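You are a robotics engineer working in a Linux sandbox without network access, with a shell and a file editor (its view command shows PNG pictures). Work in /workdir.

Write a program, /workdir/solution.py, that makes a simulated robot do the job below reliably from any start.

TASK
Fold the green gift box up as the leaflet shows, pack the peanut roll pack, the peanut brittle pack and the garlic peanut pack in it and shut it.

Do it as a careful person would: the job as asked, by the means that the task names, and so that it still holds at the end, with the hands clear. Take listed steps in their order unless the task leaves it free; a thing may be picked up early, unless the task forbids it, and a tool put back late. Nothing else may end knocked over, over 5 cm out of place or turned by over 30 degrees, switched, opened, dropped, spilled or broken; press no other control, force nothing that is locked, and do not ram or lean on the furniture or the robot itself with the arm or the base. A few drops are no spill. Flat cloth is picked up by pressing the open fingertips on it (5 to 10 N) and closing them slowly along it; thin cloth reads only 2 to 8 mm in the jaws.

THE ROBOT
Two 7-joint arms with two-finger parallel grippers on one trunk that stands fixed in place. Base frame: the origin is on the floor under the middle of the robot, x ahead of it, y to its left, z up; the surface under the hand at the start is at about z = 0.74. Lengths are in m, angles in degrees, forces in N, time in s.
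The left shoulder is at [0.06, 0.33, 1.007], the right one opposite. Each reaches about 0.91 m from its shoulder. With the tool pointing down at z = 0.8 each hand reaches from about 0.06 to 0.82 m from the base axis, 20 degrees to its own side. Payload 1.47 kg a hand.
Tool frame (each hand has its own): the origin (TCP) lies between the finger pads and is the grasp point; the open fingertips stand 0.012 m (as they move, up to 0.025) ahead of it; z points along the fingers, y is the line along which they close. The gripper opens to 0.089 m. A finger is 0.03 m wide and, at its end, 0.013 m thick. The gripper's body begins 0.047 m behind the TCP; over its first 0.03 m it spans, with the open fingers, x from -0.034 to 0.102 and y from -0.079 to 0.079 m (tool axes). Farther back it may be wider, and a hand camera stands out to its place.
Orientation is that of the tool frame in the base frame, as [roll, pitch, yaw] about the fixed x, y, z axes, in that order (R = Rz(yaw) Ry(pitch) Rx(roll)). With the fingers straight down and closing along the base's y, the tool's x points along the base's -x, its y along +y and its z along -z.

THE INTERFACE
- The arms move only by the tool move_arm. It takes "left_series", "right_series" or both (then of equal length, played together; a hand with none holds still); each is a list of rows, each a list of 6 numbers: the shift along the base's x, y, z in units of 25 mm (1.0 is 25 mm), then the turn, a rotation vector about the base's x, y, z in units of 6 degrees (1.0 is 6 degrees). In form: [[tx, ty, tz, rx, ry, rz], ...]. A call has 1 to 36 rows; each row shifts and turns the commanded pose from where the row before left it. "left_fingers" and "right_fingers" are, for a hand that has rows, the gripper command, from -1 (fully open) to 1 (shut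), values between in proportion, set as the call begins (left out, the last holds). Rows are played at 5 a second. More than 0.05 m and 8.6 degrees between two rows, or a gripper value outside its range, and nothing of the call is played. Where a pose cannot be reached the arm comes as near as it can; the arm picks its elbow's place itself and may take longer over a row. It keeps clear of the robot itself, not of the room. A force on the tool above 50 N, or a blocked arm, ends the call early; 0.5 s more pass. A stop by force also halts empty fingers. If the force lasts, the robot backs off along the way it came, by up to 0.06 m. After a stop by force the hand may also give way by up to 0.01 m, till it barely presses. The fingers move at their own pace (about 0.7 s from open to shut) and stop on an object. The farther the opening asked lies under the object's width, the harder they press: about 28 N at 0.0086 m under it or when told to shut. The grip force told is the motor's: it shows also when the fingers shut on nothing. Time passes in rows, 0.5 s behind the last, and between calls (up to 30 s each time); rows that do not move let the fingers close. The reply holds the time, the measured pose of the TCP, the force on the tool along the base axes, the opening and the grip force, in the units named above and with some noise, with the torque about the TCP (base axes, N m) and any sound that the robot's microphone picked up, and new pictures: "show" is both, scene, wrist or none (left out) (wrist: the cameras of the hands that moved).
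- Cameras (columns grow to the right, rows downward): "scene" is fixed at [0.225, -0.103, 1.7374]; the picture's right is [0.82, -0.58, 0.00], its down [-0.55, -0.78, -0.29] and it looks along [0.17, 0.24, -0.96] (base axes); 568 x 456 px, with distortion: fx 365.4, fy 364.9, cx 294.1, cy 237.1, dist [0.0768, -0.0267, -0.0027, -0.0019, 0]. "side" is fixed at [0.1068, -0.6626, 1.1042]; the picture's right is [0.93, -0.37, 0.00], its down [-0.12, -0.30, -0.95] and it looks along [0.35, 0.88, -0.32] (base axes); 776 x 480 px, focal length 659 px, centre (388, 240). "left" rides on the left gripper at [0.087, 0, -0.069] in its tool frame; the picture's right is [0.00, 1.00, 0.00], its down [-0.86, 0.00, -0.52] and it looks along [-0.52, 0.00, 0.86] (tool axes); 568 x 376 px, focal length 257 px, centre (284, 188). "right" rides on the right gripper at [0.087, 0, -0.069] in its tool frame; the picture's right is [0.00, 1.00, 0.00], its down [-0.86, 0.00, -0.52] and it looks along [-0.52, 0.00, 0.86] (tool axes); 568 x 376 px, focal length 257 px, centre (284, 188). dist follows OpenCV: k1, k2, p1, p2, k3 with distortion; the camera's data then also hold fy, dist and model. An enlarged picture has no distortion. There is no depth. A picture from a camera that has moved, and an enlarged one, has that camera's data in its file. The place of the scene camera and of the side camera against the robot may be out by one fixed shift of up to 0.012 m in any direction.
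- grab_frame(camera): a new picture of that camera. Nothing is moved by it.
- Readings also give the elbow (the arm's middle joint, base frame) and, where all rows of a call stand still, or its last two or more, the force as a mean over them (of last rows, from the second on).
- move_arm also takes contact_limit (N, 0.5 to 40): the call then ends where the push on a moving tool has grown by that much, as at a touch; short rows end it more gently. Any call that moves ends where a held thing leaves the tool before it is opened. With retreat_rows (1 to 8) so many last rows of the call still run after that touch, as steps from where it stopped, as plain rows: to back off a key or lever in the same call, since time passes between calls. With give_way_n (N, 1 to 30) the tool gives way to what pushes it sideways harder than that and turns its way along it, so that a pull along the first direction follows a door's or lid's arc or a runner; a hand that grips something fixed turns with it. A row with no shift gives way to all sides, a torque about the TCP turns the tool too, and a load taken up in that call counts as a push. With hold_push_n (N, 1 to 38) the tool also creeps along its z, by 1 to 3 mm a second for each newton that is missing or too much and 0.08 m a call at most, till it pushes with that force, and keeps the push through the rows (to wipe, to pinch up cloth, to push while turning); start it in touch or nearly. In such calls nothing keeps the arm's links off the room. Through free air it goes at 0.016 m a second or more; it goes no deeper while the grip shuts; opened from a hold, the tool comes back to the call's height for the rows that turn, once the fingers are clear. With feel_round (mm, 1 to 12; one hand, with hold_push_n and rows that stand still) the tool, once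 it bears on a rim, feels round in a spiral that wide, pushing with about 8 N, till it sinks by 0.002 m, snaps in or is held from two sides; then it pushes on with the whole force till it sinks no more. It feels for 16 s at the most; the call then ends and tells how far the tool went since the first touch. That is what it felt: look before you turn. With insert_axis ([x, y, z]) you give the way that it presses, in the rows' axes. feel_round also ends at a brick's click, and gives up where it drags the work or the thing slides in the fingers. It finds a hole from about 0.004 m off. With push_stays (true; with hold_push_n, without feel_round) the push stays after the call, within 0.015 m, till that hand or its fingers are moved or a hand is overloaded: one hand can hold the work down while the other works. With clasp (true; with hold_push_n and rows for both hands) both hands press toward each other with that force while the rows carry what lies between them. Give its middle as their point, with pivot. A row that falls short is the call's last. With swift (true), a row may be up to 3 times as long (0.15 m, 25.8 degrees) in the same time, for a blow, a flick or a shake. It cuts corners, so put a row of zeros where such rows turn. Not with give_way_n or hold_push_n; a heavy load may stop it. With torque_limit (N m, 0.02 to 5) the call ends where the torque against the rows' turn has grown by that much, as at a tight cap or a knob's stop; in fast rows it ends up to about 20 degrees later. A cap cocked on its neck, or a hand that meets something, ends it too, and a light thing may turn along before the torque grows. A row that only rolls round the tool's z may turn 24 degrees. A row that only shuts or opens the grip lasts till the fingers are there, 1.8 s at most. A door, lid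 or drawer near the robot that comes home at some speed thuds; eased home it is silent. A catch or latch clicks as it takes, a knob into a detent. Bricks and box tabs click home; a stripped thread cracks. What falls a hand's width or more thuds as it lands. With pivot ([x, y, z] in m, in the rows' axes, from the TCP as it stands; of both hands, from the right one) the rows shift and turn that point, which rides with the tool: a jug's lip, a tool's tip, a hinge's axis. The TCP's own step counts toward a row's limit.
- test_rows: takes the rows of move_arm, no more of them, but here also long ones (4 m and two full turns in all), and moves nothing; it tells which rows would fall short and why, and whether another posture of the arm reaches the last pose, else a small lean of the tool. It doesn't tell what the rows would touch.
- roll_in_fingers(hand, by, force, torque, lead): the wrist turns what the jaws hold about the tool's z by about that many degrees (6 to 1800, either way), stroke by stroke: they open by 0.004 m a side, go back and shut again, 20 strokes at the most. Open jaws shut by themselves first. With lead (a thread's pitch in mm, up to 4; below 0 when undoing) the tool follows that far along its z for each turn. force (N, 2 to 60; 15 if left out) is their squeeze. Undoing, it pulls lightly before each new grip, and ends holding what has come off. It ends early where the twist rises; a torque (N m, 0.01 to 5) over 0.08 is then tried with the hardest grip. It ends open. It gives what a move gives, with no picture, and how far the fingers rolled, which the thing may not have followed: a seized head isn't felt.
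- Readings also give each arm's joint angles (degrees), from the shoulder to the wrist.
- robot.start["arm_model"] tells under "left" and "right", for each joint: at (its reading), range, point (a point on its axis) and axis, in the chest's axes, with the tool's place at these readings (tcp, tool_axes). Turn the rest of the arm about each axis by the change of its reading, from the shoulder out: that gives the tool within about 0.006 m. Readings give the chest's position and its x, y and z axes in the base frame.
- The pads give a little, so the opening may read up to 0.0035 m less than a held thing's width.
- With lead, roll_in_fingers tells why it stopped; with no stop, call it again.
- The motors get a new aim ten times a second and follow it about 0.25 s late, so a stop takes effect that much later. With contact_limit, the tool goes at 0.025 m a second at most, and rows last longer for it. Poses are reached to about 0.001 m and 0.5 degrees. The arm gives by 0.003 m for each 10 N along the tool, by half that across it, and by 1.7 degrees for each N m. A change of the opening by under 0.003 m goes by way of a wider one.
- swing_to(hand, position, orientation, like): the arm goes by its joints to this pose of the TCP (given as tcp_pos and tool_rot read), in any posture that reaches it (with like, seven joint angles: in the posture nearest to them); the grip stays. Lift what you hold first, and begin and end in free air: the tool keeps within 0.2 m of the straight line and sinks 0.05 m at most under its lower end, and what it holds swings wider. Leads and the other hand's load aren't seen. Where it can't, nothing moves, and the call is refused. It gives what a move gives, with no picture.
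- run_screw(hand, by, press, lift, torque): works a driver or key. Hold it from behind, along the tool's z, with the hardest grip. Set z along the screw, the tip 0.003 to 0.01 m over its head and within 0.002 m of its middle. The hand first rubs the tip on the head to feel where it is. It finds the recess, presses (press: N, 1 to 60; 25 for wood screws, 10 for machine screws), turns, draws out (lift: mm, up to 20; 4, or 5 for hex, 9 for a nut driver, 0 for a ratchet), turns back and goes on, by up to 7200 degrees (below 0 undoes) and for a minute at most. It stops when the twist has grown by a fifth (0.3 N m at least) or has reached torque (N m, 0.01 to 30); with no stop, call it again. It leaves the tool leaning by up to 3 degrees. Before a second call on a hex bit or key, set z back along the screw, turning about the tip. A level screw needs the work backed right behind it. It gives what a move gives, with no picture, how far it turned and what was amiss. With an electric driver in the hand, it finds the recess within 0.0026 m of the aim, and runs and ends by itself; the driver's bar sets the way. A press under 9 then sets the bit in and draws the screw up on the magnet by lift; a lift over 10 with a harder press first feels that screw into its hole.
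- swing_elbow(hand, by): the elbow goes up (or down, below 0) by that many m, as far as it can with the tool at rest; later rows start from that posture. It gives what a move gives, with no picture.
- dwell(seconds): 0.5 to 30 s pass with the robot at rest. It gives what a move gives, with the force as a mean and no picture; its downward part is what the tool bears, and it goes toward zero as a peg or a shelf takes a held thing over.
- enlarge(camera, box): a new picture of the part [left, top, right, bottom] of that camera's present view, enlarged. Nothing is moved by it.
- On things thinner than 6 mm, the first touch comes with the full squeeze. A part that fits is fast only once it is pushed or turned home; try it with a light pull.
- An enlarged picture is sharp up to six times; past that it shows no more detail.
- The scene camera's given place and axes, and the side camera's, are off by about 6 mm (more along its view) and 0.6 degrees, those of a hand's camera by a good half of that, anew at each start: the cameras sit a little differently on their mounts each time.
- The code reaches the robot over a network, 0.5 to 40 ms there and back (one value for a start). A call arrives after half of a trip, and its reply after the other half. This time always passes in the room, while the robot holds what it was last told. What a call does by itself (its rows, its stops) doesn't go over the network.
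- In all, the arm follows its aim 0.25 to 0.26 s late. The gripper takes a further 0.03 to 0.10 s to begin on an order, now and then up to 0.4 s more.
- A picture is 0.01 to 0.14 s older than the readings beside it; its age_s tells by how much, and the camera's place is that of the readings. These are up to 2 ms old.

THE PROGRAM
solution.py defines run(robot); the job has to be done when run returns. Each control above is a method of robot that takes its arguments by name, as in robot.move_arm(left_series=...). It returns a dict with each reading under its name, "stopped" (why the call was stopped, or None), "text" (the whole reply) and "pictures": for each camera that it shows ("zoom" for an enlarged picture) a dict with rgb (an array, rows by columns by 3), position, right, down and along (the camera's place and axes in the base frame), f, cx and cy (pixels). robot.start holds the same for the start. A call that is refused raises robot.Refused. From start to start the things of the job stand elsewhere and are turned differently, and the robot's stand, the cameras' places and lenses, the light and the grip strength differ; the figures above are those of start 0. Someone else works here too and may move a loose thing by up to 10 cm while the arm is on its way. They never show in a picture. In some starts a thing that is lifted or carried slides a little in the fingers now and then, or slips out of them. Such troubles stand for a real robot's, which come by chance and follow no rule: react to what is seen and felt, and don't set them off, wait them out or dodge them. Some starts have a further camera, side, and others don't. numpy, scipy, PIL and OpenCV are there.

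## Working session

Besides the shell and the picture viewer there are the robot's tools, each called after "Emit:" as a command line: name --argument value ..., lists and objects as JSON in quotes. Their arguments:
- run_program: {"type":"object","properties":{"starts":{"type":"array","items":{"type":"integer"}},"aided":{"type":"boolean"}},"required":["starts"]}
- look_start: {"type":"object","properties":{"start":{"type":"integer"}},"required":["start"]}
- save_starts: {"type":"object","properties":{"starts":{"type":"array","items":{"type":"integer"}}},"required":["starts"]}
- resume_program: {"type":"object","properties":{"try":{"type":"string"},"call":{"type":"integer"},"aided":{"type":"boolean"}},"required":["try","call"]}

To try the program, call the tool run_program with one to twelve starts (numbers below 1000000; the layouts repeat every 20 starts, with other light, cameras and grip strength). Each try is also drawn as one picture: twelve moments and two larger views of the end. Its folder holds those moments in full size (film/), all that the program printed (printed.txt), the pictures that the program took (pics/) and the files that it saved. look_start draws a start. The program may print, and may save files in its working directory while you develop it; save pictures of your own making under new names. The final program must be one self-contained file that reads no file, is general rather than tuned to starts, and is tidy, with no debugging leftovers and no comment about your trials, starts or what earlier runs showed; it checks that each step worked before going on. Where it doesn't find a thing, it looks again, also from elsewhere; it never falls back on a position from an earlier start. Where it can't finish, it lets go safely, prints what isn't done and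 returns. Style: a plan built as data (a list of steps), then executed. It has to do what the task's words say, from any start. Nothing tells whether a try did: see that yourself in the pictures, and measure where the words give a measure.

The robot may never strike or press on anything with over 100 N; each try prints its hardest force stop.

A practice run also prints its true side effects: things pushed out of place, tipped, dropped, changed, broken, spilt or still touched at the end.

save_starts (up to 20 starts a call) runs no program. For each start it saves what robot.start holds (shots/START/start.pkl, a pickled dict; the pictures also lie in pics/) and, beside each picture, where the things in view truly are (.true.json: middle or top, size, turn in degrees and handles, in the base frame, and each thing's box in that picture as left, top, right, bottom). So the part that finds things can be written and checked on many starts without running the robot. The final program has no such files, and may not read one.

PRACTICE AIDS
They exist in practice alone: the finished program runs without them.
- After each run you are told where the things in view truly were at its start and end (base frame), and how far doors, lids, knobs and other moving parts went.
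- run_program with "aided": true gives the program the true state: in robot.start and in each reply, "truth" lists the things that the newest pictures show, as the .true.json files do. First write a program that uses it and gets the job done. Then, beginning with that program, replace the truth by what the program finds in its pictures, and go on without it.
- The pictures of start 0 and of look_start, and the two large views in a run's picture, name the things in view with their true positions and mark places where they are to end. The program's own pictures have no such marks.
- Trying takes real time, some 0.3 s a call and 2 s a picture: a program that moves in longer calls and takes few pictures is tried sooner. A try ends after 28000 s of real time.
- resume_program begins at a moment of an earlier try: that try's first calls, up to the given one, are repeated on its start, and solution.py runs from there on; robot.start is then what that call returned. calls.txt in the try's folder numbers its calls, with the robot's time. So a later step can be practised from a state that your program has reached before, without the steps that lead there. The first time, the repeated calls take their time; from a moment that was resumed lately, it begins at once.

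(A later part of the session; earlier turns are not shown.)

```bash
cd /workdir; cat dev/n/place.py dev/n/aid.py dev/n/main0.py
```

```text
# ---------------------------------------------------------------- where the box lies for each part of the job

MAP_ORIGIN, MAP_CELL, MAP_SHAPE = vec(0.1, -0.6), 0.005, (170, 270)
PLACES = np.array([(x, y, yaw) for x in np.arange(0.34, 0.585, 0.01) for y in np.arange(-0.04, 0.385, 0.01)
                   for yaw in np.arange(-120, 1, 5.0)])

# poses: the hands' most awkward poses; rim, feet: points (x, y, room) of the card and of the fingers on the
# table, with the room that each of them needs
Stage = namedtuple('Stage', 'poses rim feet yaw')
Room = namedtuple('Room', 'card feet')


def both(*arguments):
    return [(hand, sided(hand, *arguments)) for hand in HANDS]


def rim_of(right_half, room=0.012):
    return [(s * x, y, room) for x, y in right_half for s in (-1, 1)]


SIDES_RIM = rim_of([(0.211, -0.049), (0.211, 0), (0.211, 0.049), (0.155, -0.054), (0.155, 0.054)])
BLANK_RIM = SIDES_RIM + rim_of([(0.03, -0.11), (0.1, -0.11), (0.14, -0.093), (0.14, 0.093), (0.135, 0.155),
                                (0.135, 0.192), (0.075, 0.26), (0.025, 0.2665)])
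WALLS_RIM = SIDES_RIM + rim_of([(0.03, -0.06), (0.14, -0.065), (0.14, 0.065), (0.135, 0.1), (0.04, 0.11)])
BOX_RIM = rim_of([(0.03, -0.055), (0.094, -0.055), (0.094, 0), (0.094, 0.055), (0.03, 0.055)])
HALF_RIM = BOX_RIM + [point for point in SIDES_RIM if point[0] < 0]
ROLL_POSE = ((0.091, 0.028, 0.02), -90, (0, -40))
WALLS_STAGE = Stage(
    [('right', FRONT_EDGE.inside(-0.012)), ('right', FRONT_EDGE.pose(-0.04, 0.02)), ('left', TUCK_EDGE.inside(-0.012)),
     ('right', Pose((0.19, 0, 0), 0, (15, 0))), ('left', Pose((-0.045, -0.07, 0.11), 0, (0, -25))),
     ('left', Pose((-0.04, 0.03, 0.03), 90, (-12, 0)))],
    BLANK_RIM, [(0.028, -0.137, 0.025), (0.028, 0.293, 0.04)] + rim_of([(0.09, -0.05)], 0.02), -55)
SIDES_STAGE = Stage(
    both((0.238, 0, 0), 180) + both((0.15, 0.1, 0.04), -90, (45, 15))
    + both((0.14, -0.1, 0.03), -90, (30, -4)) + [(hand, on_floor(hand)) for hand in HANDS]
    + [('right', Pose(*ROLL_POSE)), ('left', Pose((-0.098, 0, 0.055), 180))],
    WALLS_RIM, rim_of([(0.238, 0)], 0.025) + rim_of([(0.22, 0.08), (0.22, 0.13), (0.15, 0.1), (0.05, 0.12), (0.15, -0.09)], 0.02), -90)
ROLL_STAGE = Stage(
    [('left', sided('left', *ROLL_POSE)), ('right', Pose((0.091, -0.012, 0.06), -90, (0, -12))),
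     ('left', Pose((-0.19, 0, 0.05), -90, (-25, -8)))],
    HALF_RIM, rim_of([(0.094, -0.055), (0.094, 0.055), (0, -0.06)], 0.03) + rim_of([(0.14, 0.13), (0.05, 0.13)], 0.02), -90)
LID_STAGE = Stage(
    both((0.03, 0.06, 0.15), 180, (20, 0)) + both((0.15, 0.09, 0.12), -90, (45, 15)) + both((0.04, -0.04, 0.07), -90, (20, -12))
    + [('right', Pose((-0.05, 0, 0.01), -90, (0, -15))), ('right', Pose((0.01, 0.04, 0.17), 180, (0, -70)))],
    BOX_RIM, ROLL_STAGE.feet, -85)


def placed(frames, point):
    c, s = cos(frames[:, 2]), sin(frames[:, 2])
    return np.stack([frames[:, 0] + c * point[0] - s * point[1], frames[:, 1] + s * point[0] + c * point[1]], axis=1)


def excess(amount, scale):
    return (np.maximum(amount, 0) / scale) ** 2


def strain(hand, pose, frames):
    """How hard the pose is for the arm, for each place of the box."""
    up = -attitude(pose.az, pose.lean)[:, 2]
    wrist = np.asarray(pose.point) + 0.271 * up
    arm = np.c_[placed(frames, wrist), np.full(len(frames), wrist[2])] - SHOULDER[hand]
    along = np.c_[placed(frames * (0, 0, 1), up), np.full(len(frames), up[2])]
    rise = np.sum(arm * along, axis=1)
    length = np.linalg.norm(arm, axis=1)
    stretch = np.hypot(np.sqrt(length ** 2 - rise ** 2) - 0.076, rise)
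    az = MIDDLE_AZ[hand] + wrap(pose.az + frames[:, 2] - MIDDLE_AZ[hand])
    roll = wrist_roll(hand, az, arm[:, 0], arm[:, 1])
    across = np.linalg.norm(arm + SHOULDER[hand] - SHOULDER[OTHER[hand]], axis=1)
    near = np.linalg.norm(placed(frames, pose.point) - SHOULDER[hand][:2], axis=1)
    return (excess(0.42 - across, 0.02) + excess(0.36 - near, 0.008) + excess(stretch - 0.55, 0.04) + excess(stretch - 0.615, 0.004) + excess(0.32 - stretch, 0.04)
            + excess(0.25 - stretch, 0.006) + excess(np.abs(roll + 18) - 158, 6))


def crowding(room, rim, frames):
    """How far the points of the rim lack room on the table, for each place of the box."""
    total = np.zeros(len(frames))
    for x, y, needed in rim:
        cells = ((placed(frames, (x, y)) - MAP_ORIGIN) / MAP_CELL).T
        total += excess(needed - ndimage.map_coordinates(room, cells, order=1, mode='nearest'), 0.004)
    return total


def room_in(free):
    """Distances to the nearest thing or edge; the card, unlike a finger, may stick out over the table's near edge."""
    x = MAP_ORIGIN[0] + MAP_CELL * np.arange(MAP_SHAPE[0])
    edge = x[np.argmax(free[:, 100:190].mean(axis=1) > 0.5)]
    brink = (x > max(edge - 0.07, 0.215)) & (x < edge + 0.015)
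    return Room(*[MAP_CELL * (ndimage.distance_transform_edt(cells) - ndimage.distance_transform_edt(~cells))
                  for cells in (free | brink[:, None], free)])


def stage_cost(room, stage, frames):
    return (sum(strain(hand, pose, frames) for hand, pose in stage.poses) + crowding(room.card, stage.rim, frames)
            + crowding(room.feet, stage.feet, frames) + ((frames[:, 2] - stage.yaw) / 25) ** 2)


def best_carry(room, stage, frame, box, failed=()):
    """The best way to a better place for the stage, as (edges to clasp or None, goal); None if it is good as it is."""
    here = np.array([frame])
    cost = stage_cost(room, stage, PLACES)
    now = stage_cost(room, stage, here)[0]
    keep = np.argsort(cost)[:np.count_nonzero(cost < now - 2.5)]
    if not len(keep):
        return None
    goals, cost = PLACES[keep], cost[keep]
    flat = box['front'] < 30
    rim = BLANK_RIM if box['back'] < 30 else BOX_RIM if box['left outer'] > 80 else HALF_RIM if box['right outer'] > 80 else WALLS_RIM
    tight = crowding(room.card, rim, here)[0]
    for k in (0.25, 0.5, 0.75):
        cost = cost + np.maximum(crowding(room.card, rim, here + k * (goals - here)) - tight, 0)
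    best = None
    for edges in CLASPS if flat else [None]:
        poses = [(e.hand, e.inside(-e.room)) for e in edges] if flat else [('right', front_pinch(box))]
        feet = [(*pose.point[:2], 0.012) for _, pose in poses] if flat else []

        def effort(frames):
            return 0.5 * sum(strain(hand, pose, frames) for hand, pose in poses) + crowding(room.feet, feet, frames)

        total = cost + effort(goals) + effort(here)[0] + 30 * failed.count(edges)
        i = np.argmin(total)
        if best is None or total[i] < best[0]:
            best = (total[i], edges, tuple(goals[i]))
    return best[1:] if best[0] < now else None


# ---- development only: truth in place of sight
import os, pickle, time
EDGE=[.255,.20,.24,.18,.305,.295,.26,.19,.35,.355,.205,.23,.21,.205,.235,.235,.255,.25,.295,.255]
BOARD=[.01,-.04,-.05,-.13,-.23,-.15,-.09,.06,-.17,-.17,-.14,-.23,-.04,-.24,-.01,-.21,-.13,-.04,-.14,.05]
START=int(os.getcwd().split('start')[-1]) if 'start' in os.getcwd() else 0
np.set_printoptions(precision=3,suppress=True,linewidth=200)
def tname(n):
    n=n.replace('green gift box ','')
    return {'front wall':'front','back wall':'back','tuck flap':'tuck'}.get(n,n.replace(' outer wall',' outer').replace(' inner wall',' inner').replace(' wall top',' top').replace('lid wing','wing').replace('lid ','') if n!='lid' else n)
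def short(k): return ''.join(w[0] for w in k.split()).upper() if ' ' in k else k
PIV={'back':(0,.0535),'front':(0,-.0535),'left outer':(-.0933,0),'right outer':(.0933,0)}
def truth_state(T,frame):
    ang={k:t['now'] for k,t in T.items() if 'now' in t}
    A,B=[],[]
    if 'green gift box' in T: A.append((0,0)); B.append(T['green gift box']['centre'][:2])
    for k,p in PIV.items():
        if k in T: A.append(p); B.append(T[k]['pivot'][:2])
    if not A: return None,ang
    A=np.array(A);B=np.array(B);a=A-A.mean(0);b=B-B.mean(0)
    yaw=np.degrees(np.arctan2((a[:,0]*b[:,1]-a[:,1]*b[:,0]).sum(),(a*b).sum())) if len(A)>2 else T['green gift box']['yaw'] if 'green gift box' in T else frame[2]
    if 'green gift box' in T: y2=T['green gift box']['yaw']; yaw=y2+np.clip(wrap(yaw-y2),-.5,.5) if abs(wrap(yaw-y2))<20 else yaw
    c=B.mean(0)-about_z(yaw)[:2,:2]@A.mean(0)
    return (c[0],c[1],yaw),ang
class Counted:
    def __init__(s,r): s._r=r; s.n=0; s.start=r.start; s.Refused=r.Refused; s.T={}; s.shots=[]; s.last=r.start; s.note(r.start)
    def note(s,r):
        for t in r.get('truth') or []:
            s.T[tname(t['name'])]=t
            if t['name']=='snack tray': s.tray=t
    def __getattr__(s,k):
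        f=getattr(s._r,k)
        def call(**kw):
            s.n+=1; r=f(**kw); s.note(r)
            if k in('move_arm','swing_to'):
                s.last=r
                extra=[l for l in r['text'].split('\n') if not l.startswith(('clock','left_','right_','chest','left joints','right joints','truth')) and 'as much as was asked' not in l and 'stops so far' not in l and 'force on the tool changed' not in l and 'mean' not in l]
                if extra and not (len(extra)==1 and 'left the tool' in extra[0]): print('   !!',s.n,' | '.join(extra)[:200])
            return r
        return call
def zoom(job,P,half,cam='scene'):
    R=job.rig.robot; c=job.scene if cam=='scene' else R.start['pictures'][cam]; d=np.array(P)-c['position']; z=d@c['along']
    u=c['cx']+c['f']*(d@c['right'])/z; v=c['cy']+c['f']*(d@c['down'])/z; k=c['f']*half/z; H,W=c['rgb'].shape[:2]
    return R.enlarge(camera=cam,box=[int(max(0,u-k*W/H)),int(max(0,v-k)),int(min(W,u+k*W/H)),int(min(H,v+k))])['pictures']['zoom']
def report(job,tag):
    R=job.rig.robot; fr,ang=truth_state(R.T,job.rig.frame); f0=job.rig.frame; off=''
    if fr and 'green gift box' in R.T:
        d=about_z(-f0[2])@vec(fr[0]-f0[0],fr[1]-f0[1],0)*1000; b=R.T['green gift box']
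        off='off %.1f %.1f yaw %.1f'%(d[0],d[1],wrap(fr[2]-f0[2]))+(' z %.0f tilt %s'%((b['centre'][2]-.741)*1000,b.get('tilt')) if b.get('tilt') or b['centre'][2]>.7415 else '')
    for k in ('lid','left wing','right wing','tuck'):
        if k in R.T and 'back' not in ang and 'centre' in R.T[k] and ang[k]<20:
            f=fr or f0; q=about_z(-f[2])@(vec(*R.T[k]['centre'])-vec(f[0],f[1],TABLE)); ang['back']=np.degrees(np.arctan2(q[2],q[1]-.0535))-(ang[k]*.14 if k=='tuck' else 0)
    print(' >',R.n,tag,' '.join('%s=%.0f'%(short(k),v) for k,v in sorted(ang.items()) if abs(v)>2.5),'|',off,'| F',*(np.round(job.rig.force(h)).astype(int) for h in HANDS))
    return fr,ang
def SAY(rig,tag,hand,*more):
    if tag!='arc60': return
    R=rig.robot; R.T={}; p=R.grab_frame(camera=hand)['pictures'][hand]; cv2.imwrite('p%03d_%s.jpg'%(R.n,tag),p['rgb'][...,::-1])
    print('  .',R.n,tag,' '.join('%s=%.0f'%(short(k),t['now']) for k,t in sorted(R.T.items()) if abs(t.get('now',0))>1.5),'| F',*(np.round(rig.force(h),1) for h in HANDS),*(np.round(rig.measured(h,LEADING_EDGE)*1000,1) for h in HANDS),*more)
PEEK=None
def peek(job,tag):
    if PEEK is not None and not any(tag.startswith(p) for p in PEEK): return
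    R=job.rig.robot; R.T={}; f=job.rig.frame
    if tag in('lifted','above','seated'):
        p=R.grab_frame(camera='right')['pictures']['right']; keep(job,tag,[p])
        print(' >',R.n,tag,np.round(job.rig.force('right'),1),job.rig.opening('right'),[(k.split()[-2],t['centre'],t['yaw'],t['tilt']) for k,t in R.T.items() if k.endswith('pack')]); return
    p=zoom(job,(f[0]+.02,f[1],TABLE+.07),.15); cv2.imwrite('p%03d_%s.jpg'%(R.n,tag.replace(' ','_')),p['rgb'][...,::-1])
    if 'side' in R.start['pictures']: cv2.imwrite('s%03d_%s.jpg'%(R.n,tag.replace(' ','_')),zoom(job,(f[0]+.02,f[1],TABLE+.07),.12,'side')['rgb'][...,::-1])
    report(job,tag)
def keep(job,tag,pics):
    R=job.rig.robot
    pickle.dump(dict(pics=pics,truth=dict(R.T),frame=job.rig.frame,box=dict(job.box),tools={h:job.rig.tool(h) for h in HANDS},open={h:job.rig.opening(h) for h in HANDS}),open('k%03d_%s.pkl'%(R.n,tag.replace(' ','_')),'wb'))
EAR_IN, WALL_UP = 62, 72
HINGES = ['front', 'back', 'lid', 'tuck'] + [f'{h} {p}' for h in HANDS for p in ('front ear', 'back ear', 'outer', 'top', 'inner', 'wing')]
Step = namedtuple('Step', 'name act done tries', defaults=(3,))


class Job:
    def __init__(self, robot):
        self.rig = Rig(robot)
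        self.box = dict.fromkeys(HINGES, 0.0)
        self.locked = dict.fromkeys(HANDS, False)
        self.stowed = set()
        self.room, self.failed = None, []
        self.scene = robot.start['pictures'].get('scene')

    peek = peek

    def survey(self):
        rig = self.rig; R = rig.robot
        for hand, y in (('left', 0.32), ('right', -0.04)):
            rig.swing(hand, Pose((0.42, y, 0.32), 180 - 15 * SIGN[hand], (0, 0)))
        R.T = {}
        keep(self, 'survey1', [R.grab_frame(camera=c)['pictures'][c] for c in (*HANDS, 'scene')])
        for hand, y in (('left', 0.32), ('right', -0.04)):
            rig.swing(hand, Pose((0.47, y, HIGH), 0))
        keep(self, 'survey2', [R.grab_frame(camera=c)['pictures'][c] for c in (*HANDS, 'scene')])
        self.true_room()
        rig.frame = truth_state(R.T, WORLD)[0]

    def true_room(self):
        t = self.rig.robot.tray; tray = (*t['centre'][:2], t['yaw']); s = START % 20
        X,Y=np.meshgrid(MAP_ORIGIN[0]+MAP_CELL*np.arange(MAP_SHAPE[0]),MAP_ORIGIN[1]+MAP_CELL*np.arange(MAP_SHAPE[1]),indexing='ij')
        e=EDGE[s]; free=(X>e)&(X<e+.465)&~((X>e+.42)&(Y<BOARD[s]))
        u=(X-tray[0])*cos(tray[2])+(Y-tray[1])*sin(tray[2]); v=-(X-tray[0])*sin(tray[2])+(Y-tray[1])*cos(tray[2])
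        free&=~((abs(u)<.065)&(abs(v)<.135))
        self.room=room_in(free)

    def look(self, tag):
        rig = self.rig; R = rig.robot
        frame = rig.frame
        rig.frame = WORLD
        x, y = np.clip(frame[0] - 0.04, 0.43, 0.48), np.clip(frame[1], 0.0, 0.2)
        rig.gather({hand: Pose((x, y - 0.14 * s, 0.3), 180 - 20 * s, (-4, -14 * s)) for hand, s in SIGN.items()})
        rig.frame = frame
        R.T = {}
        pics = [R.grab_frame(camera=c)['pictures'][c] for c in HANDS]
        pics.append(zoom(self, (frame[0] + .03, frame[1], TABLE + .03), .22))
        for c in ('side',) * ('side' in R.start['pictures']): R.grab_frame(camera=c)
        if 'tuck' not in R.T and self.box['back'] < 30 < self.box['front']: zoom(self, vec(*frame[:2], TABLE) + about_z(frame[2]) @ (vec(0, .24, .01) if self.box['back'] < 30 else vec(0, .09, .17)), .06)
        keep(self, tag, pics)
        fr, ang = report(self, tag)
        if fr: rig.frame = fr
        self.box.update({k: v for k, v in ang.items() if k in self.box})
        if tag == 'swing' and 'back' in ang and ang['back'] < 20 and 'tuck' not in ang: self.box['tuck'] = 0

    def find_pack(self, name):
        rig = self.rig; R = rig.robot
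        rig.move({'right': Pose((0.42, -0.2, HIGH), -195)}, step=0.04, trim=True)
        R.T = {}
        keep(self, 'tray', [R.grab_frame(camera='right')['pictures']['right']])
        if not any(name in k for k in R.T): R.grab_frame(camera='scene')
        t = [t for k, t in R.T.items() if name in k and k.endswith('pack')][0]
        return vec(*t['centre']) - vec(0, 0, TABLE), t['yaw']

    def carry_for(self, stage):
        return best_carry(self.room, stage, self.rig.frame, self.box, self.failed)


def place(job, stage):
    edges, goal = job.carry_for(stage)
    print('   carry', None if edges is None else CLASPS.index(edges), np.round(goal, 3))
    job.failed.append(edges)
    if edges is None:
        carry_by_wall(job.rig, job.box, goal)
    else:
        carry_flat(job.rig, edges, goal)
    job.failed.pop()


def placing(name, stage):
    return Step(name, partial(place, stage=stage), lambda job: job.carry_for(stage) is None)


PLAN = [
    placing('place A', WALLS_STAGE),
    Step('front', raise_front, lambda job: job.box['front'] > 70, 4),
    Step('tuck up', raise_tuck, lambda job: job.box['tuck'] > 40 or job.box['back'] > 35, 4),
    Step('swing', swing_back, lambda job: job.box['back'] > 35),
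    Step('back', press_back, lambda job: job.box['back'] > 70),
    placing('place B', SIDES_STAGE),
    *[Step(f'{hand} ears', partial(fold_ears, hand=hand), lambda job, hand=hand: min(job.box[f'{hand} front ear'], job.box[f'{hand} back ear']) >= EAR_IN) for hand in HANDS],
    *[Step(f'{hand} flap', partial(lift_flap, hand=hand), lambda job, hand=hand: job.box[f'{hand} inner'] > 16) for hand in HANDS[::-1]],
    *[Step(f'{hand} side', partial(raise_side, hand=hand), lambda job, hand=hand: job.box[f'{hand} outer'] > 30) for hand in HANDS],
    Step('right roll', partial(roll_side, hand='right'), lambda job: job.locked['right'], 2),
    placing('place B2', ROLL_STAGE),
    Step('left roll', partial(roll_side, hand='left'), lambda job: job.locked['left'], 2),
    placing('place C', LID_STAGE),
    *[Step(f'{name}', partial(stow_pack, name=name), lambda job, name=name: name in job.stowed, 2) for name in SEATS],
    *[Step(f'{hand} wing', partial(fold_wing, hand=hand), lambda job, hand=hand: job.box[f'{hand} wing'] > 62, 2) for hand in HANDS[::-1]],
    Step('tuck', fold_tuck, lambda job: job.box['tuck'] > 60),
    Step('shut', shut_lid, lambda job: job.box['lid'] > 80, 1),
]
FIRST = None


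def run(robot):
    job = Job(Counted(robot)); rig = job.rig; R = rig.robot
    names = [s.name for s in PLAN]
    if FIRST is None:
        job.survey()
    else:
        job.scene = R.grab_frame(camera='scene')['pictures']['scene']
        for c in HANDS: R.grab_frame(camera=c)
        job.true_room(); rig.frame = truth_state(R.T, WORLD)[0]; job.box.update(RESUME); job.look('resume')
    for step in PLAN[names.index(FIRST) if FIRST else 0:]:
        for attempt in range(step.tries):
            if step.done(job):
                break
            try:
                step.act(job)
            except Halt as halt:
                print('  HALT', step.name, halt, *(np.round(rig.measured(h) * 1000) for h in HANDS), *(np.round(rig.force(h)) for h in HANDS), *(np.round(rig.reply[h + '_joint angles']) for h in HANDS))
                peek(job, 'halt')
                rig.retrace()
                if rig.frame == WORLD: rig.frame = job.frame
            job.look(step.name); job.frame = rig.frame
        else:
            if not step.done(job) and not step.name.startswith(('place', 'nudge')):
                print('GIVE UP', step.name, R.n); return
    print('END', R.n, rig.reply['clock'])
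```

Emit:
run_program --starts '[5,8,19]' --aided true

```text
start 5: the program ran to its end; ended at 463 s after 260 calls; force stops 0; side effects: none; picture: runs/047_start5/film.png
truly, at the start (base frame, m): green gift box middle [0.468, 0.118, 0.741], turned -73.0 degrees; peanut roll pack middle [0.457, -0.369, 0.754], turned -22.0 degrees; green gift box inside top [0.472, 0.119, 0.742], turned -73.0 degrees; peanut brittle pack middle [0.491, -0.294, 0.754], turned -25.0 degrees; garlic peanut pack middle [0.524, -0.219, 0.754], turned -28.0 degrees; green gift box front wall middle [0.39, 0.095, 0.741], turned to 0.0 degrees (shut 90.0, open 0.0); green gift box left outer wall middle [0.433, 0.235, 0.741], turned to -0.0 degrees (shut 90.0, open 0.0); green gift box back wall middle [0.547, 0.141, 0.741], turned to -0.0 degrees (shut 90.0, open 0.0); green gift box left front ear middle [0.358, 0.205, 0.741], turned to -0.0 degrees (shut 90.0, open 0.0); green gift box left wall top middle [0.424, 0.265, 0.741], turned to 0.0 degrees (shut 90.0, open 0.0); green gift box left back ear middle [0.512, 0.251, 0.741], turned to 0.0 degrees (shut 90.0, open 0.0); green gift box right outer wall middle [0.503, 0.001, 0.741], turned to -0.0 degrees (shut 90.0, open 0.0); green gift box right front ear middle [0.423, -0.014, 0.741], turned to -0.0 degrees (shut 90.0, open 0.0); green gift box left inner wall middle [0.416, 0.294, 0.741], turned to 0.0 degrees (shut 90.0, open 0.0); snack tray middle [0.491, -0.294, 0.746], turned -24.0 degrees; green gift box right back ear middle [0.577, 0.031, 0.741], turned to 0.0 degrees (shut 90.0, open 0.0)
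truly, at the end (base frame, m): green gift box middle [0.552, 0.076, 0.759], turned -85.0 degrees; peanut roll pack middle [0.457, -0.369, 0.754], turned -22.0 degrees; green gift box inside top [0.556, 0.077, 0.76], turned -85.0 degrees; peanut brittle pack middle [0.491, -0.294, 0.754], turned -25.0 degrees; garlic peanut pack middle [0.524, -0.219, 0.754], turned -28.0 degrees; green gift box right front ear middle [0.516, -0.019, 0.811], turned to 66.7 degrees (shut 90.0, open 0.0); green gift box tuck flap middle [0.68, 0.12, 0.926], turned to 6.0 degrees (shut 90.0, open 0.0); green gift box right lid wing middle [0.659, 0.0, 0.878], turned to 0.0 degrees (shut 90.0, open 0.0); green gift box left lid wing middle [0.642, 0.208, 0.837], turned to 0.4 degrees (shut 90.0, open 0.0); green gift box right back ear middle [0.604, -0.009, 0.811], turned to 74.0 degrees (shut 90.0, open 0.0); green gift box lid middle [0.65, 0.104, 0.856], turned to 0.1 degrees (shut 90.0, open 0.0); green gift box left front ear middle [0.502, 0.175, 0.773], turned to 73.8 degrees (shut 90.0, open 0.0); green gift box front wall middle [0.488, 0.076, 0.785], turned to 68.8 degrees (shut 90.0, open 0.0); green gift box left back ear middle [0.588, 0.182, 0.773], turned to 72.5 degrees (shut 90.0, open 0.0); green gift box right outer wall middle [0.561, -0.038, 0.76], turned to -46.8 degrees (shut 90.0, open 0.0); green gift box left inner wall middle [0.537, 0.257, 0.746], turned to 0.6 degrees (shut 90.0, open 0.0)
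truly, parts that move: green gift box front wall turns from 90 (shut) to 0 (open) degrees: 0 at the start, 0 to 148.3 on the way, 68.8 at the end; green gift box left outer wall turns from 90 (shut) to 0 (open) degrees: -0 at the start, -0 to 31 on the way, 13.8 at the end; green gift box back wall turns from 90 (shut) to 0 (open) degrees: -0 at the start, -0.1 to 148.3 on the way, 64.8 at the end; green gift box left front ear turns from 90 (shut) to 0 (open) degrees: -0 at the start, -8.9 to 147.8 on the way, 73.8 at the end; green gift box left wall top turns from 90 (shut) to 0 (open) degrees: 0 at the start, 0 to 4.7 on the way, 0.8 at the end; green gift box left back ear turns from 90 (shut) to 0 (open) degrees: 0 at the start, -10 to 145.5 on the way, 72.5 at the end; green gift box right outer wall turns from 90 (shut) to 0 (open) degrees: -0 at the start, -92.5 to 0.5 on the way, -46.8 at the end; green gift box right front ear turns from 90 (shut) to 0 (open) degrees: -0 at the start, -8.9 to 151 on the way, 66.7 at the end
1 -1]
  . 38 arc60 front=62 | F [-1.2  5.3  3.6] [ 0.2 -3.1  1.3] [ 25.8 267.5  -0. ] [ 28.3 -80.6  43.9]
 > 51 front front=75 | off -1.3 1.3 yaw 0.1 | F [0 0 0] [ 1  0 -1]
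  . 62 arc60 front=92 tuck=63 | F [0.4 3.3 0.9] [ 0.9 -8.1  6.1] [ 27.1 240.4  40.6] [ 27.1 -53.7  -0.1]
 > 75 tuck up front=75 | off -0.8 7.8 yaw 0.9 | F [ 0 -1  0] [ 0 -1  0]
 > 99 swing back=64 front=75 tuck=7 | off 1.0 2.5 yaw -0.3 | F [0 0 1] [1 0 1]
 > 118 back back=76 front=75 tuck=6 | off -0.1 -3.5 yaw 1.0 | F [0 1 0] [-1  1  0]
   carry None [  0.55   0.08 -85.  ]
 > 132 place B back=72 front=74 tuck=6 | off 0.9 1.0 yaw -0.1 | F [0 1 1] [0 0 0]
 > 150 left ears back=66 front=71 LBE=73 LFE=74 tuck=6 | off 0.1 0.1 yaw -0.4 | F [0 0 0] [0 1 0]
 > 167 right ears back=65 front=70 LBE=73 LFE=74 RBE=75 RFE=76 tuck=6 | off 0.3 0.9 yaw 0.5 | F [ 0  0 -1] [-1  0  0]
  . 177 arc60 LBE=73 LFE=74 RBE=75 RFE=76 RI=56 RT=12 | F [-2.9 -0.5  3.9] [-1.2 -0.1  0.7] [-207.4    0.3   -0.1] [180.    0.4  43.2]
 > 185 right flap back=65 front=70 LBE=73 LFE=74 RBE=75 RFE=76 RI=24 tuck=6 | off 0.0 0.5 yaw 0.0 | F [ 0 -1  0] [0 0 0]
  HALT left flap the card is not between the fingers [-226.    1.    1.] [166.   2.   2.] [-16.  -2.   9.] [9. 0. 4.] [-55.  42.  62. 123. -55.  50. -43.] [-15.  46.  47. 103. -43.  50. -42.]
 > 196 halt back=60 LBE=73 LFE=74 LO=31 RBE=74 RFE=72 RI=35 RO=-92 | off -13.8 1.6 yaw 0.0 z 48 tilt 31 | F [-16  -2   9] [9 0 4]
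 > 210 left flap back=68 front=69 LBE=73 LFE=74 RBE=74 RFE=67 RO=-46 tuck=6 | off -2.1 -0.4 yaw 0.0 z 18 tilt 11 | F [0 0 0] [-1  0  0]
  HALT left flap the card is not between the fingers [-213.   -0.    0.] [159.   1.   2.] [-3. -0.  1.] [ 4. -0.  8.] [-14.  22.  19. 127. -16.  34. -68.] [-11.  45.  45. 102. -43.  52. -41.]
 > 221 halt back=64 LBE=73 LFE=74 LO=16 RBE=74 RFE=67 RI=48 RO=-65 RT=3 | off 9.0 0.5 yaw -0.3 z 24 tilt 15 | F [-3  0  1] [4 0 8]
 > 235 left flap back=68 front=69 LBE=72 LFE=74 RBE=74 RFE=67 RO=-48 tuck=6 | off 1.2 -0.3 yaw 0.3 z 19 tilt 11 | F [ 0  0 -1] [0 0 0]
  HALT left flap the card is not between the fingers [-213.   -1.    0.] [158.   1.   2.] [-3. -0.  4.] [ 3. -0.  4.] [-16.  22.  21. 127. -18.  33. -66.] [-10.  45.  44. 101. -41.  52. -42.]
 > 246 halt back=64 LBE=72 LFE=74 LO=16 RBE=74 RFE=67 RI=47 RO=-65 RT=3 | off 9.7 0.6 yaw -0.6 z 24 tilt 15 | F [-3  0  4] [3 0 4]
 > 260 left flap back=68 front=69 LBE=72 LFE=74 RBE=74 RFE=67 RO=-47 tuck=6 | off 2.9 -0.2 yaw -0.7 z 18 tilt 11 | F [ 0 -1  1] [0 0 0]
GIVE UP left flap 260

start 8: the program ran to its end; ended at 563 s after 352 calls; force stops 0; side effects: none; picture: runs/047_start8/film.png
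truly, at the start (base frame, m): green gift box middle [0.563, 0.14, 0.741], turned -26.0 degrees; peanut roll pack middle [0.61, -0.249, 0.754], turned 152.0 degrees; green gift box inside top [0.564, 0.144, 0.742], turned -26.0 degrees; peanut brittle pack middle [0.569, -0.32, 0.754], turned 149.0 degrees; garlic peanut pack middle [0.527, -0.391, 0.754], turned 146.0 degrees; green gift box left front ear middle [0.425, 0.118, 0.741], turned to -0.0 degrees (shut 90.0, open 0.0); green gift box left outer wall middle [0.453, 0.194, 0.741], turned to -0.0 degrees (shut 90.0, open 0.0); green gift box left wall top middle [0.426, 0.207, 0.741], turned to 0.0 degrees (shut 90.0, open 0.0); green gift box left inner wall middle [0.398, 0.221, 0.741], turned to 0.0 degrees (shut 90.0, open 0.0); green gift box front wall middle [0.527, 0.067, 0.741], turned to 0.0 degrees (shut 90.0, open 0.0); green gift box left back ear middle [0.496, 0.263, 0.741], turned to 0.0 degrees (shut 90.0, open 0.0); snack tray middle [0.569, -0.32, 0.746], turned 150.0 degrees; green gift box back wall middle [0.599, 0.214, 0.741], turned to -0.0 degrees (shut 90.0, open 0.0); green gift box left lid wing middle [0.54, 0.334, 0.741], turned to 0.0 degrees (shut 90.0, open 0.0); green gift box right front ear middle [0.63, 0.017, 0.741], turned to -0.0 degrees (shut 90.0, open 0.0); green gift box lid middle [0.635, 0.286, 0.741], turned to -0.0 degrees (shut 90.0, open 0.0)
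truly, at the end (base frame, m): green gift box middle [0.546, 0.224, 0.741], turned -87.0 degrees; peanut roll pack middle [0.61, -0.249, 0.754], turned 152.0 degrees; green gift box inside top [0.55, 0.225, 0.742], turned -87.0 degrees; peanut brittle pack middle [0.569, -0.32, 0.754], turned 149.0 degrees; garlic peanut pack middle [0.527, -0.391, 0.754], turned 146.0 degrees; green gift box tuck flap middle [0.647, 0.23, 0.922], turned to 6.3 degrees (shut 90.0, open 0.0); green gift box left lid wing middle [0.623, 0.335, 0.848], turned to -0.4 degrees (shut 90.0, open 0.0); green gift box right lid wing middle [0.634, 0.123, 0.848], turned to 0.1 degrees (shut 90.0, open 0.0); green gift box lid middle [0.628, 0.229, 0.847], turned to -1.4 degrees (shut 90.0, open 0.0); green gift box left front ear middle [0.503, 0.319, 0.773], turned to 75.1 degrees (shut 90.0, open 0.0); green gift box right front ear middle [0.511, 0.12, 0.772], turned to 61.4 degrees (shut 90.0, open 0.0); green gift box left inner wall middle [0.538, 0.386, 0.772], turned to 72.3 degrees (shut 90.0, open 0.0); green gift box left back ear middle [0.579, 0.324, 0.773], turned to 74.0 degrees (shut 90.0, open 0.0); green gift box right back ear middle [0.592, 0.124, 0.772], turned to 58.3 degrees (shut 90.0, open 0.0); green gift box front wall middle [0.486, 0.221, 0.768], turned to 76.1 degrees (shut 90.0, open 0.0); green gift box right inner wall middle [0.555, 0.044, 0.752], turned to 23.2 degrees (shut 90.0, open 0.0)
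truly, parts that move: green gift box left front ear turns from 90 (shut) to 0 (open) degrees: -0 at the start, -9.7 to 149.2 on the way, 75.1 at the end; green gift box left outer wall turns from 90 (shut) to 0 (open) degrees: -0 at the start, -0.1 to 5 on the way, 3.3 at the end; green gift box left wall top turns from 90 (shut) to 0 (open) degrees: 0 at the start, 0 to 9.9 on the way, 1.2 at the end; green gift box left inner wall turns from 90 (shut) to 0 (open) degrees: 0 at the start, 0 to 130.2 on the way, 72.3 at the end; green gift box front wall turns from 90 (shut) to 0 (open) degrees: 0 at the start, 0 to 149 on the way, 76.1 at the end; green gift box left back ear turns from 90 (shut) to 0 (open) degrees: 0 at the start, -9.8 to 146.5 on the way, 74 at the end; green gift box back wall turns from 90 (shut) to 0 (open) degrees: -0 at the start, -0.1 to 148.1 on the way, 75.4 at the end; green gift box left lid wing turns from 90 (shut) to 0 (open) degrees: 0 at the start, -0.4 to 0.3 on the way, -0.4 at the end
 0] [-1  0  0]
 > 261 pinched back=58 front=76 LBE=74 LFE=75 RBE=71 RFE=71 RI=21 RT=-3 | off -110.2 -4.4 yaw 1.1 | F [0 0 0] [ 0  1 -1]
 > 265 press back=59 front=76 LBE=74 LFE=75 RBE=71 RFE=71 RI=4 RT=-4 | off -111.4 -4.3 yaw 1.5 | F [-1  0  1] [0 0 3]
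 > 268 press back=59 front=76 LBE=74 LFE=75 RBE=71 RFE=71 RI=4 RT=-4 | off -111.4 -4.3 yaw 1.5 | F [ 0  0 -1] [ 4 -6 14]
 > 271 press back=59 front=76 LBE=74 LFE=75 RBE=71 RFE=71 RI=4 RT=-4 | off -111.9 -3.7 yaw 1.2 | F [0 0 0] [ 8 -7 28]
 > 274 press back=59 front=76 LBE=74 LFE=75 RBE=71 RFE=71 RI=4 RT=-4 | off -111.9 -3.7 yaw 1.2 | F [ 0  0 -1] [  9 -11  35]
 > 277 press back=59 front=76 LBE=74 LFE=75 RBE=71 RFE=71 RI=4 RT=-4 | off -111.9 -3.7 yaw 1.2 | F [0 0 0] [  9 -13  38]
 > 280 press back=59 front=76 LBE=74 LFE=75 RBE=71 RFE=71 RI=4 RT=-4 | off -112.1 -3.7 yaw 1.2 | F [0 0 0] [ 11 -11  39]
 > 282 pressed back=59 front=76 LBE=74 LFE=75 RBE=71 RFE=71 RI=4 RT=-4 | off -112.1 -3.7 yaw 1.2 | F [0 0 0] [ 11 -11  39]
 > 295 right roll back=59 front=76 LBE=74 LFE=75 LI=72 RFE=71 RI=23 tuck=6 | off -111.7 -3.7 yaw 1.5 | F [0 0 0] [0 1 0]
 > 302 stood back=58 LBE=74 LFE=76 LI=72 LO=3 RBE=71 RFE=71 RI=23 | off 0.3 -0.3 yaw -0.1 | F [-1  0  5] [0 1 0]
 > 309 upright back=73 LBE=84 LFE=90 LI=72 LO=3 RBE=67 RFE=65 RI=23 | off -0.1 -1.3 yaw -0.7 | F [-1 -1 10] [3 1 1]
 > 312 atop back=79 LBE=87 LFE=93 LI=72 LO=3 RBE=66 RFE=63 | off -0.1 -1.3 yaw -0.7 z 1 tilt 1 | F [0 0 6] [0 1 0]
 > 315 over back=83 LBE=86 LFE=91 LI=72 LO=3 RBE=48 RFE=63 | off -0.3 2.1 yaw 0.3 | F [0 0 6] [0 0 0]
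 > 320 pinched back=82 LBE=86 LFE=91 LI=72 LO=3 RBE=50 RFE=63 | off -0.2 2.0 yaw 0.3 | F [-1  0  7] [ 0 -1  0]
 > 324 press back=82 LBE=86 LFE=90 LI=72 LO=3 RBE=54 RFE=62 RI=23 | off -0.2 2.0 yaw 0.3 | F [1 1 5] [ 1 -2  7]
 > 327 press back=82 LBE=86 LFE=90 LI=72 LO=3 RBE=56 RFE=63 RI=23 | off -0.2 2.0 yaw 0.3 | F [0 1 4] [ 5 -6 18]
 > 330 press back=82 LBE=86 LFE=90 LI=72 LO=3 RBE=58 RFE=64 RI=23 | off -0.5 2.7 yaw 0.6 | F [-1  0  4] [ 9 -9 28]
 > 333 press back=82 LBE=86 LFE=90 LI=72 LO=3 RBE=58 RFE=65 RI=23 | off -0.5 2.7 yaw 0.6 | F [ 1 -1  4] [ 11 -10  32]
 > 336 press back=82 LBE=86 LFE=90 LI=72 LO=3 RBE=58 RFE=65 RI=23 | off -0.9 2.7 yaw 0.6 | F [-1 -1  4] [ 11 -11  35]
 > 339 pressed back=82 LBE=86 LFE=90 LI=72 LO=3 RBE=58 RFE=66 RI=23 | off -0.9 2.7 yaw 0.6 | F [0 1 5] [ 11 -10  37]
 > 352 right roll back=75 front=76 LBE=74 LFE=75 LI=72 RBE=58 RFE=61 RI=23 tuck=6 | off -0.6 2.4 yaw 0.5 | F [1 0 0] [0 0 1]
GIVE UP right roll 352

start 19: the program ran to its end; ended at 369 s after 205 calls; force stops 0; side effects: none; picture: runs/047_start19/film.png
truly, at the start (base frame, m): green gift box middle [0.452, 0.217, 0.741], turned -35.0 degrees; peanut roll pack middle [0.449, -0.182, 0.754], turned -17.0 degrees; green gift box inside top [0.454, 0.22, 0.742], turned -35.0 degrees; peanut brittle pack middle [0.476, -0.105, 0.754], turned -20.0 degrees; garlic peanut pack middle [0.502, -0.027, 0.754], turned -23.0 degrees; green gift box back wall middle [0.499, 0.284, 0.741], turned to -0.0 degrees (shut 90.0, open 0.0); green gift box lid middle [0.545, 0.351, 0.741], turned to -0.0 degrees (shut 90.0, open 0.0); green gift box left back ear middle [0.404, 0.348, 0.741], turned to 0.0 degrees (shut 90.0, open 0.0); green gift box left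 lid wing middle [0.458, 0.412, 0.741], turned to 0.0 degrees (shut 90.0, open 0.0); green gift box left outer wall middle [0.352, 0.286, 0.741], turned to -0.0 degrees (shut 90.0, open 0.0); green gift box tuck flap middle [0.589, 0.415, 0.741], turned to -0.0 degrees (shut 90.0, open 0.0); green gift box right back ear middle [0.592, 0.218, 0.741], turned to 0.0 degrees (shut 90.0, open 0.0); snack tray middle [0.476, -0.105, 0.746], turned -19.0 degrees; green gift box right lid wing middle [0.633, 0.292, 0.741], turned to 0.0 degrees (shut 90.0, open 0.0); green gift box left wall top middle [0.326, 0.303, 0.741], turned to 0.0 degrees (shut 90.0, open 0.0); green gift box left inner wall middle [0.301, 0.321, 0.741], turned to 0.0 degrees (shut 90.0, open 0.0)
truly, at the end (base frame, m): green gift box middle [0.512, 0.271, 0.741], turned -85.0 degrees; peanut roll pack middle [0.451, -0.179, 0.754], turned -17.0 degrees; green gift box inside top [0.516, 0.272, 0.742], turned -85.0 degrees; peanut brittle pack middle [0.478, -0.102, 0.754], turned -20.0 degrees; garlic peanut pack middle [0.505, -0.024, 0.754], turned -23.0 degrees; green gift box tuck flap middle [0.642, 0.283, 0.911], turned to 6.4 degrees (shut 90.0, open 0.0); green gift box left lid wing middle [0.603, 0.386, 0.841], turned to 0.1 degrees (shut 90.0, open 0.0); green gift box lid middle [0.612, 0.28, 0.84], turned to 0.7 degrees (shut 90.0, open 0.0); green gift box right lid wing middle [0.621, 0.174, 0.841], turned to 0.1 degrees (shut 90.0, open 0.0); green gift box left front ear middle [0.462, 0.364, 0.774], turned to 74.6 degrees (shut 90.0, open 0.0); green gift box left back ear middle [0.548, 0.372, 0.775], turned to 75.4 degrees (shut 90.0, open 0.0); green gift box right front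 ear middle [0.479, 0.172, 0.774], turned to 76.2 degrees (shut 90.0, open 0.0); green gift box front wall middle [0.449, 0.266, 0.768], turned to 70.4 degrees (shut 90.0, open 0.0); green gift box right inner wall middle [0.528, 0.089, 0.741], turned to 0.1 degrees (shut 90.0, open 0.0); green gift box right back ear middle [0.565, 0.179, 0.775], turned to 75.3 degrees (shut 90.0, open 0.0); green gift box back wall middle [0.577, 0.277, 0.767], turned to 64.3 degrees (shut 90.0, open 0.0)
truly, parts that move: green gift box back wall turns from 90 (shut) to 0 (open) degrees: -0 at the start, -0.1 to 148.1 on the way, 64.3 at the end; green gift box lid turns from 90 (shut) to 0 (open) degrees: -0 at the start, -0 to 7.1 on the way, 0.7 at the end; green gift box left back ear turns from 90 (shut) to 0 (open) degrees: 0 at the start, -9.7 to 149.7 on the way, 75.4 at the end; green gift box left lid wing turns from 90 (shut) to 0 (open) degrees: 0 at the start, 0 to 0.1 on the way, 0.1 at the end; green gift box left outer wall turns from 90 (shut) to 0 (open) degrees: -0 at the start, -0 to 0.2 on the way, 0 at the end; green gift box tuck flap turns from 90 (shut) to 0 (open) degrees: -0 at the start, -29.6 to 125 on the way, 6.4 at the end; green gift box right back ear turns from 90 (shut) to 0 (open) degrees: 0 at the start, -9.7 to 149.4 on the way, 75.3 at the end; green gift box right lid wing turns from 90 (shut) to 0 (open) degrees: 0 at the start, 0 to 0.1 on the way, 0.1 at the end
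   carry 0 [  0.45   0.2  -40.  ]
 > 27 place A  | off 0.3 0.3 yaw -0.0 | F [0 0 0] [ 1 -1 -1]
  . 37 arc60 front=64 | F [-0.5  5.1  2.5] [-0.1 -2.4  0.7] [ 26.7 265.9  -0.1] [ 28.8 -81.3  41.3]
 > 50 front front=76 | off -0.8 0.6 yaw -0.1 | F [1 0 0] [0 0 1]
  . 60 arc60 front=93 tuck=58 | F [-1.7  7.3  8. ] [ 0.1 -8.4  3.2] [ 25.2 245.6  44.1] [ 28.4 -51.6   0.5]
 > 72 tuck up front=76 tuck=62 | off -1.8 11.2 yaw 0.8 | F [-1  0 -1] [0 0 0]
   !! 89 right hand out of reach, approached as far as the arm can: row 9 (row 9: the arm is stretched; short by 0.011 m and 0.0 degrees)
   !! 90 right hand out of reach, approached as far as the arm can: row 1 (row 1: the arm is stretched; short by 0.008 m and 0.0 degrees)
 > 97 swing back=63 front=75 tuck=7 | off -2.7 0.7 yaw -0.7 | F [0 0 0] [ 1 -1  0]
 > 116 back back=75 front=75 tuck=6 | off -0.5 -3.0 yaw 1.6 | F [1 0 0] [ 1  0 -1]
   carry None [  0.51   0.27 -85.  ]
 > 130 place B back=70 front=75 tuck=6 | off -0.6 2.0 yaw -0.1 | F [ 0  0 -1] [0 0 0]
 > 147 left ears back=67 front=72 LBE=75 LFE=75 tuck=6 | off -0.5 -0.3 yaw -0.1 | F [-2  0  1] [0 0 0]
 > 164 right ears back=64 front=70 LBE=75 LFE=75 RBE=75 RFE=76 tuck=6 | off 0.0 0.0 yaw 0.0 | F [0 0 0] [0 0 0]
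  HALT right flap a finger does not stand on the bare table [-238.   -1.    1.] [237.   1.   9.] [-1.  1.  2.] [ 4. -4. 20.] [-89.  51.  71. 125. -65.  56. -64.] [  4.  50.  45.  92. -42.  57. -31.]
 > 169 halt LBE=75 LFE=75 RBE=75 RFE=76 | off 0.3 0.3 yaw 0.2 | F [-1  1  2] [ 4 -4 20]
 > 177 right flap back=64 front=70 LBE=75 LFE=75 RBE=75 RFE=76 tuck=6 | off 0.0 0.0 yaw 0.0 | F [ 0  0 -1] [ 0 -1  1]
  HALT right flap a finger does not stand on the bare table [-238.   -1.    1.] [238.   2.  11.] [-1.  1.  3.] [ 7. -3. 28.] [-88.  50.  70. 125. -65.  55. -64.] [  4.  49.  44.  92. -42.  58. -32.]
 > 182 halt LBE=75 LFE=75 RBE=75 RFE=76 | off 0.3 0.3 yaw 0.2 | F [-1  1  3] [ 7 -3 28]
 > 190 right flap back=64 front=70 LBE=75 LFE=75 RBE=75 RFE=76 tuck=6 | off -0.1 -0.0 yaw 0.0 | F [0 0 0] [ 0 -1 -1]
  HALT right flap a finger does not stand on the bare table [-238.    1.    0.] [236.   1.  11.] [-0. -2.  1.] [ 4. -6. 30.] [-88.  50.  70. 124. -64.  55. -64.] [  4.  49.  44.  92. -42.  57. -32.]
 > 196 halt LBE=75 LFE=75 RBE=75 RFE=76 | off 0.4 0.3 yaw 0.1 | F [ 0 -2  1] [ 4 -6 30]
 > 205 right flap back=64 front=70 LBE=75 LFE=75 RBE=75 RFE=76 tuck=6 | off 0.0 0.0 yaw 0.0 | F [ 1  0 -1] [ 0 -1 -1]
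GIVE UP right flap 205
```

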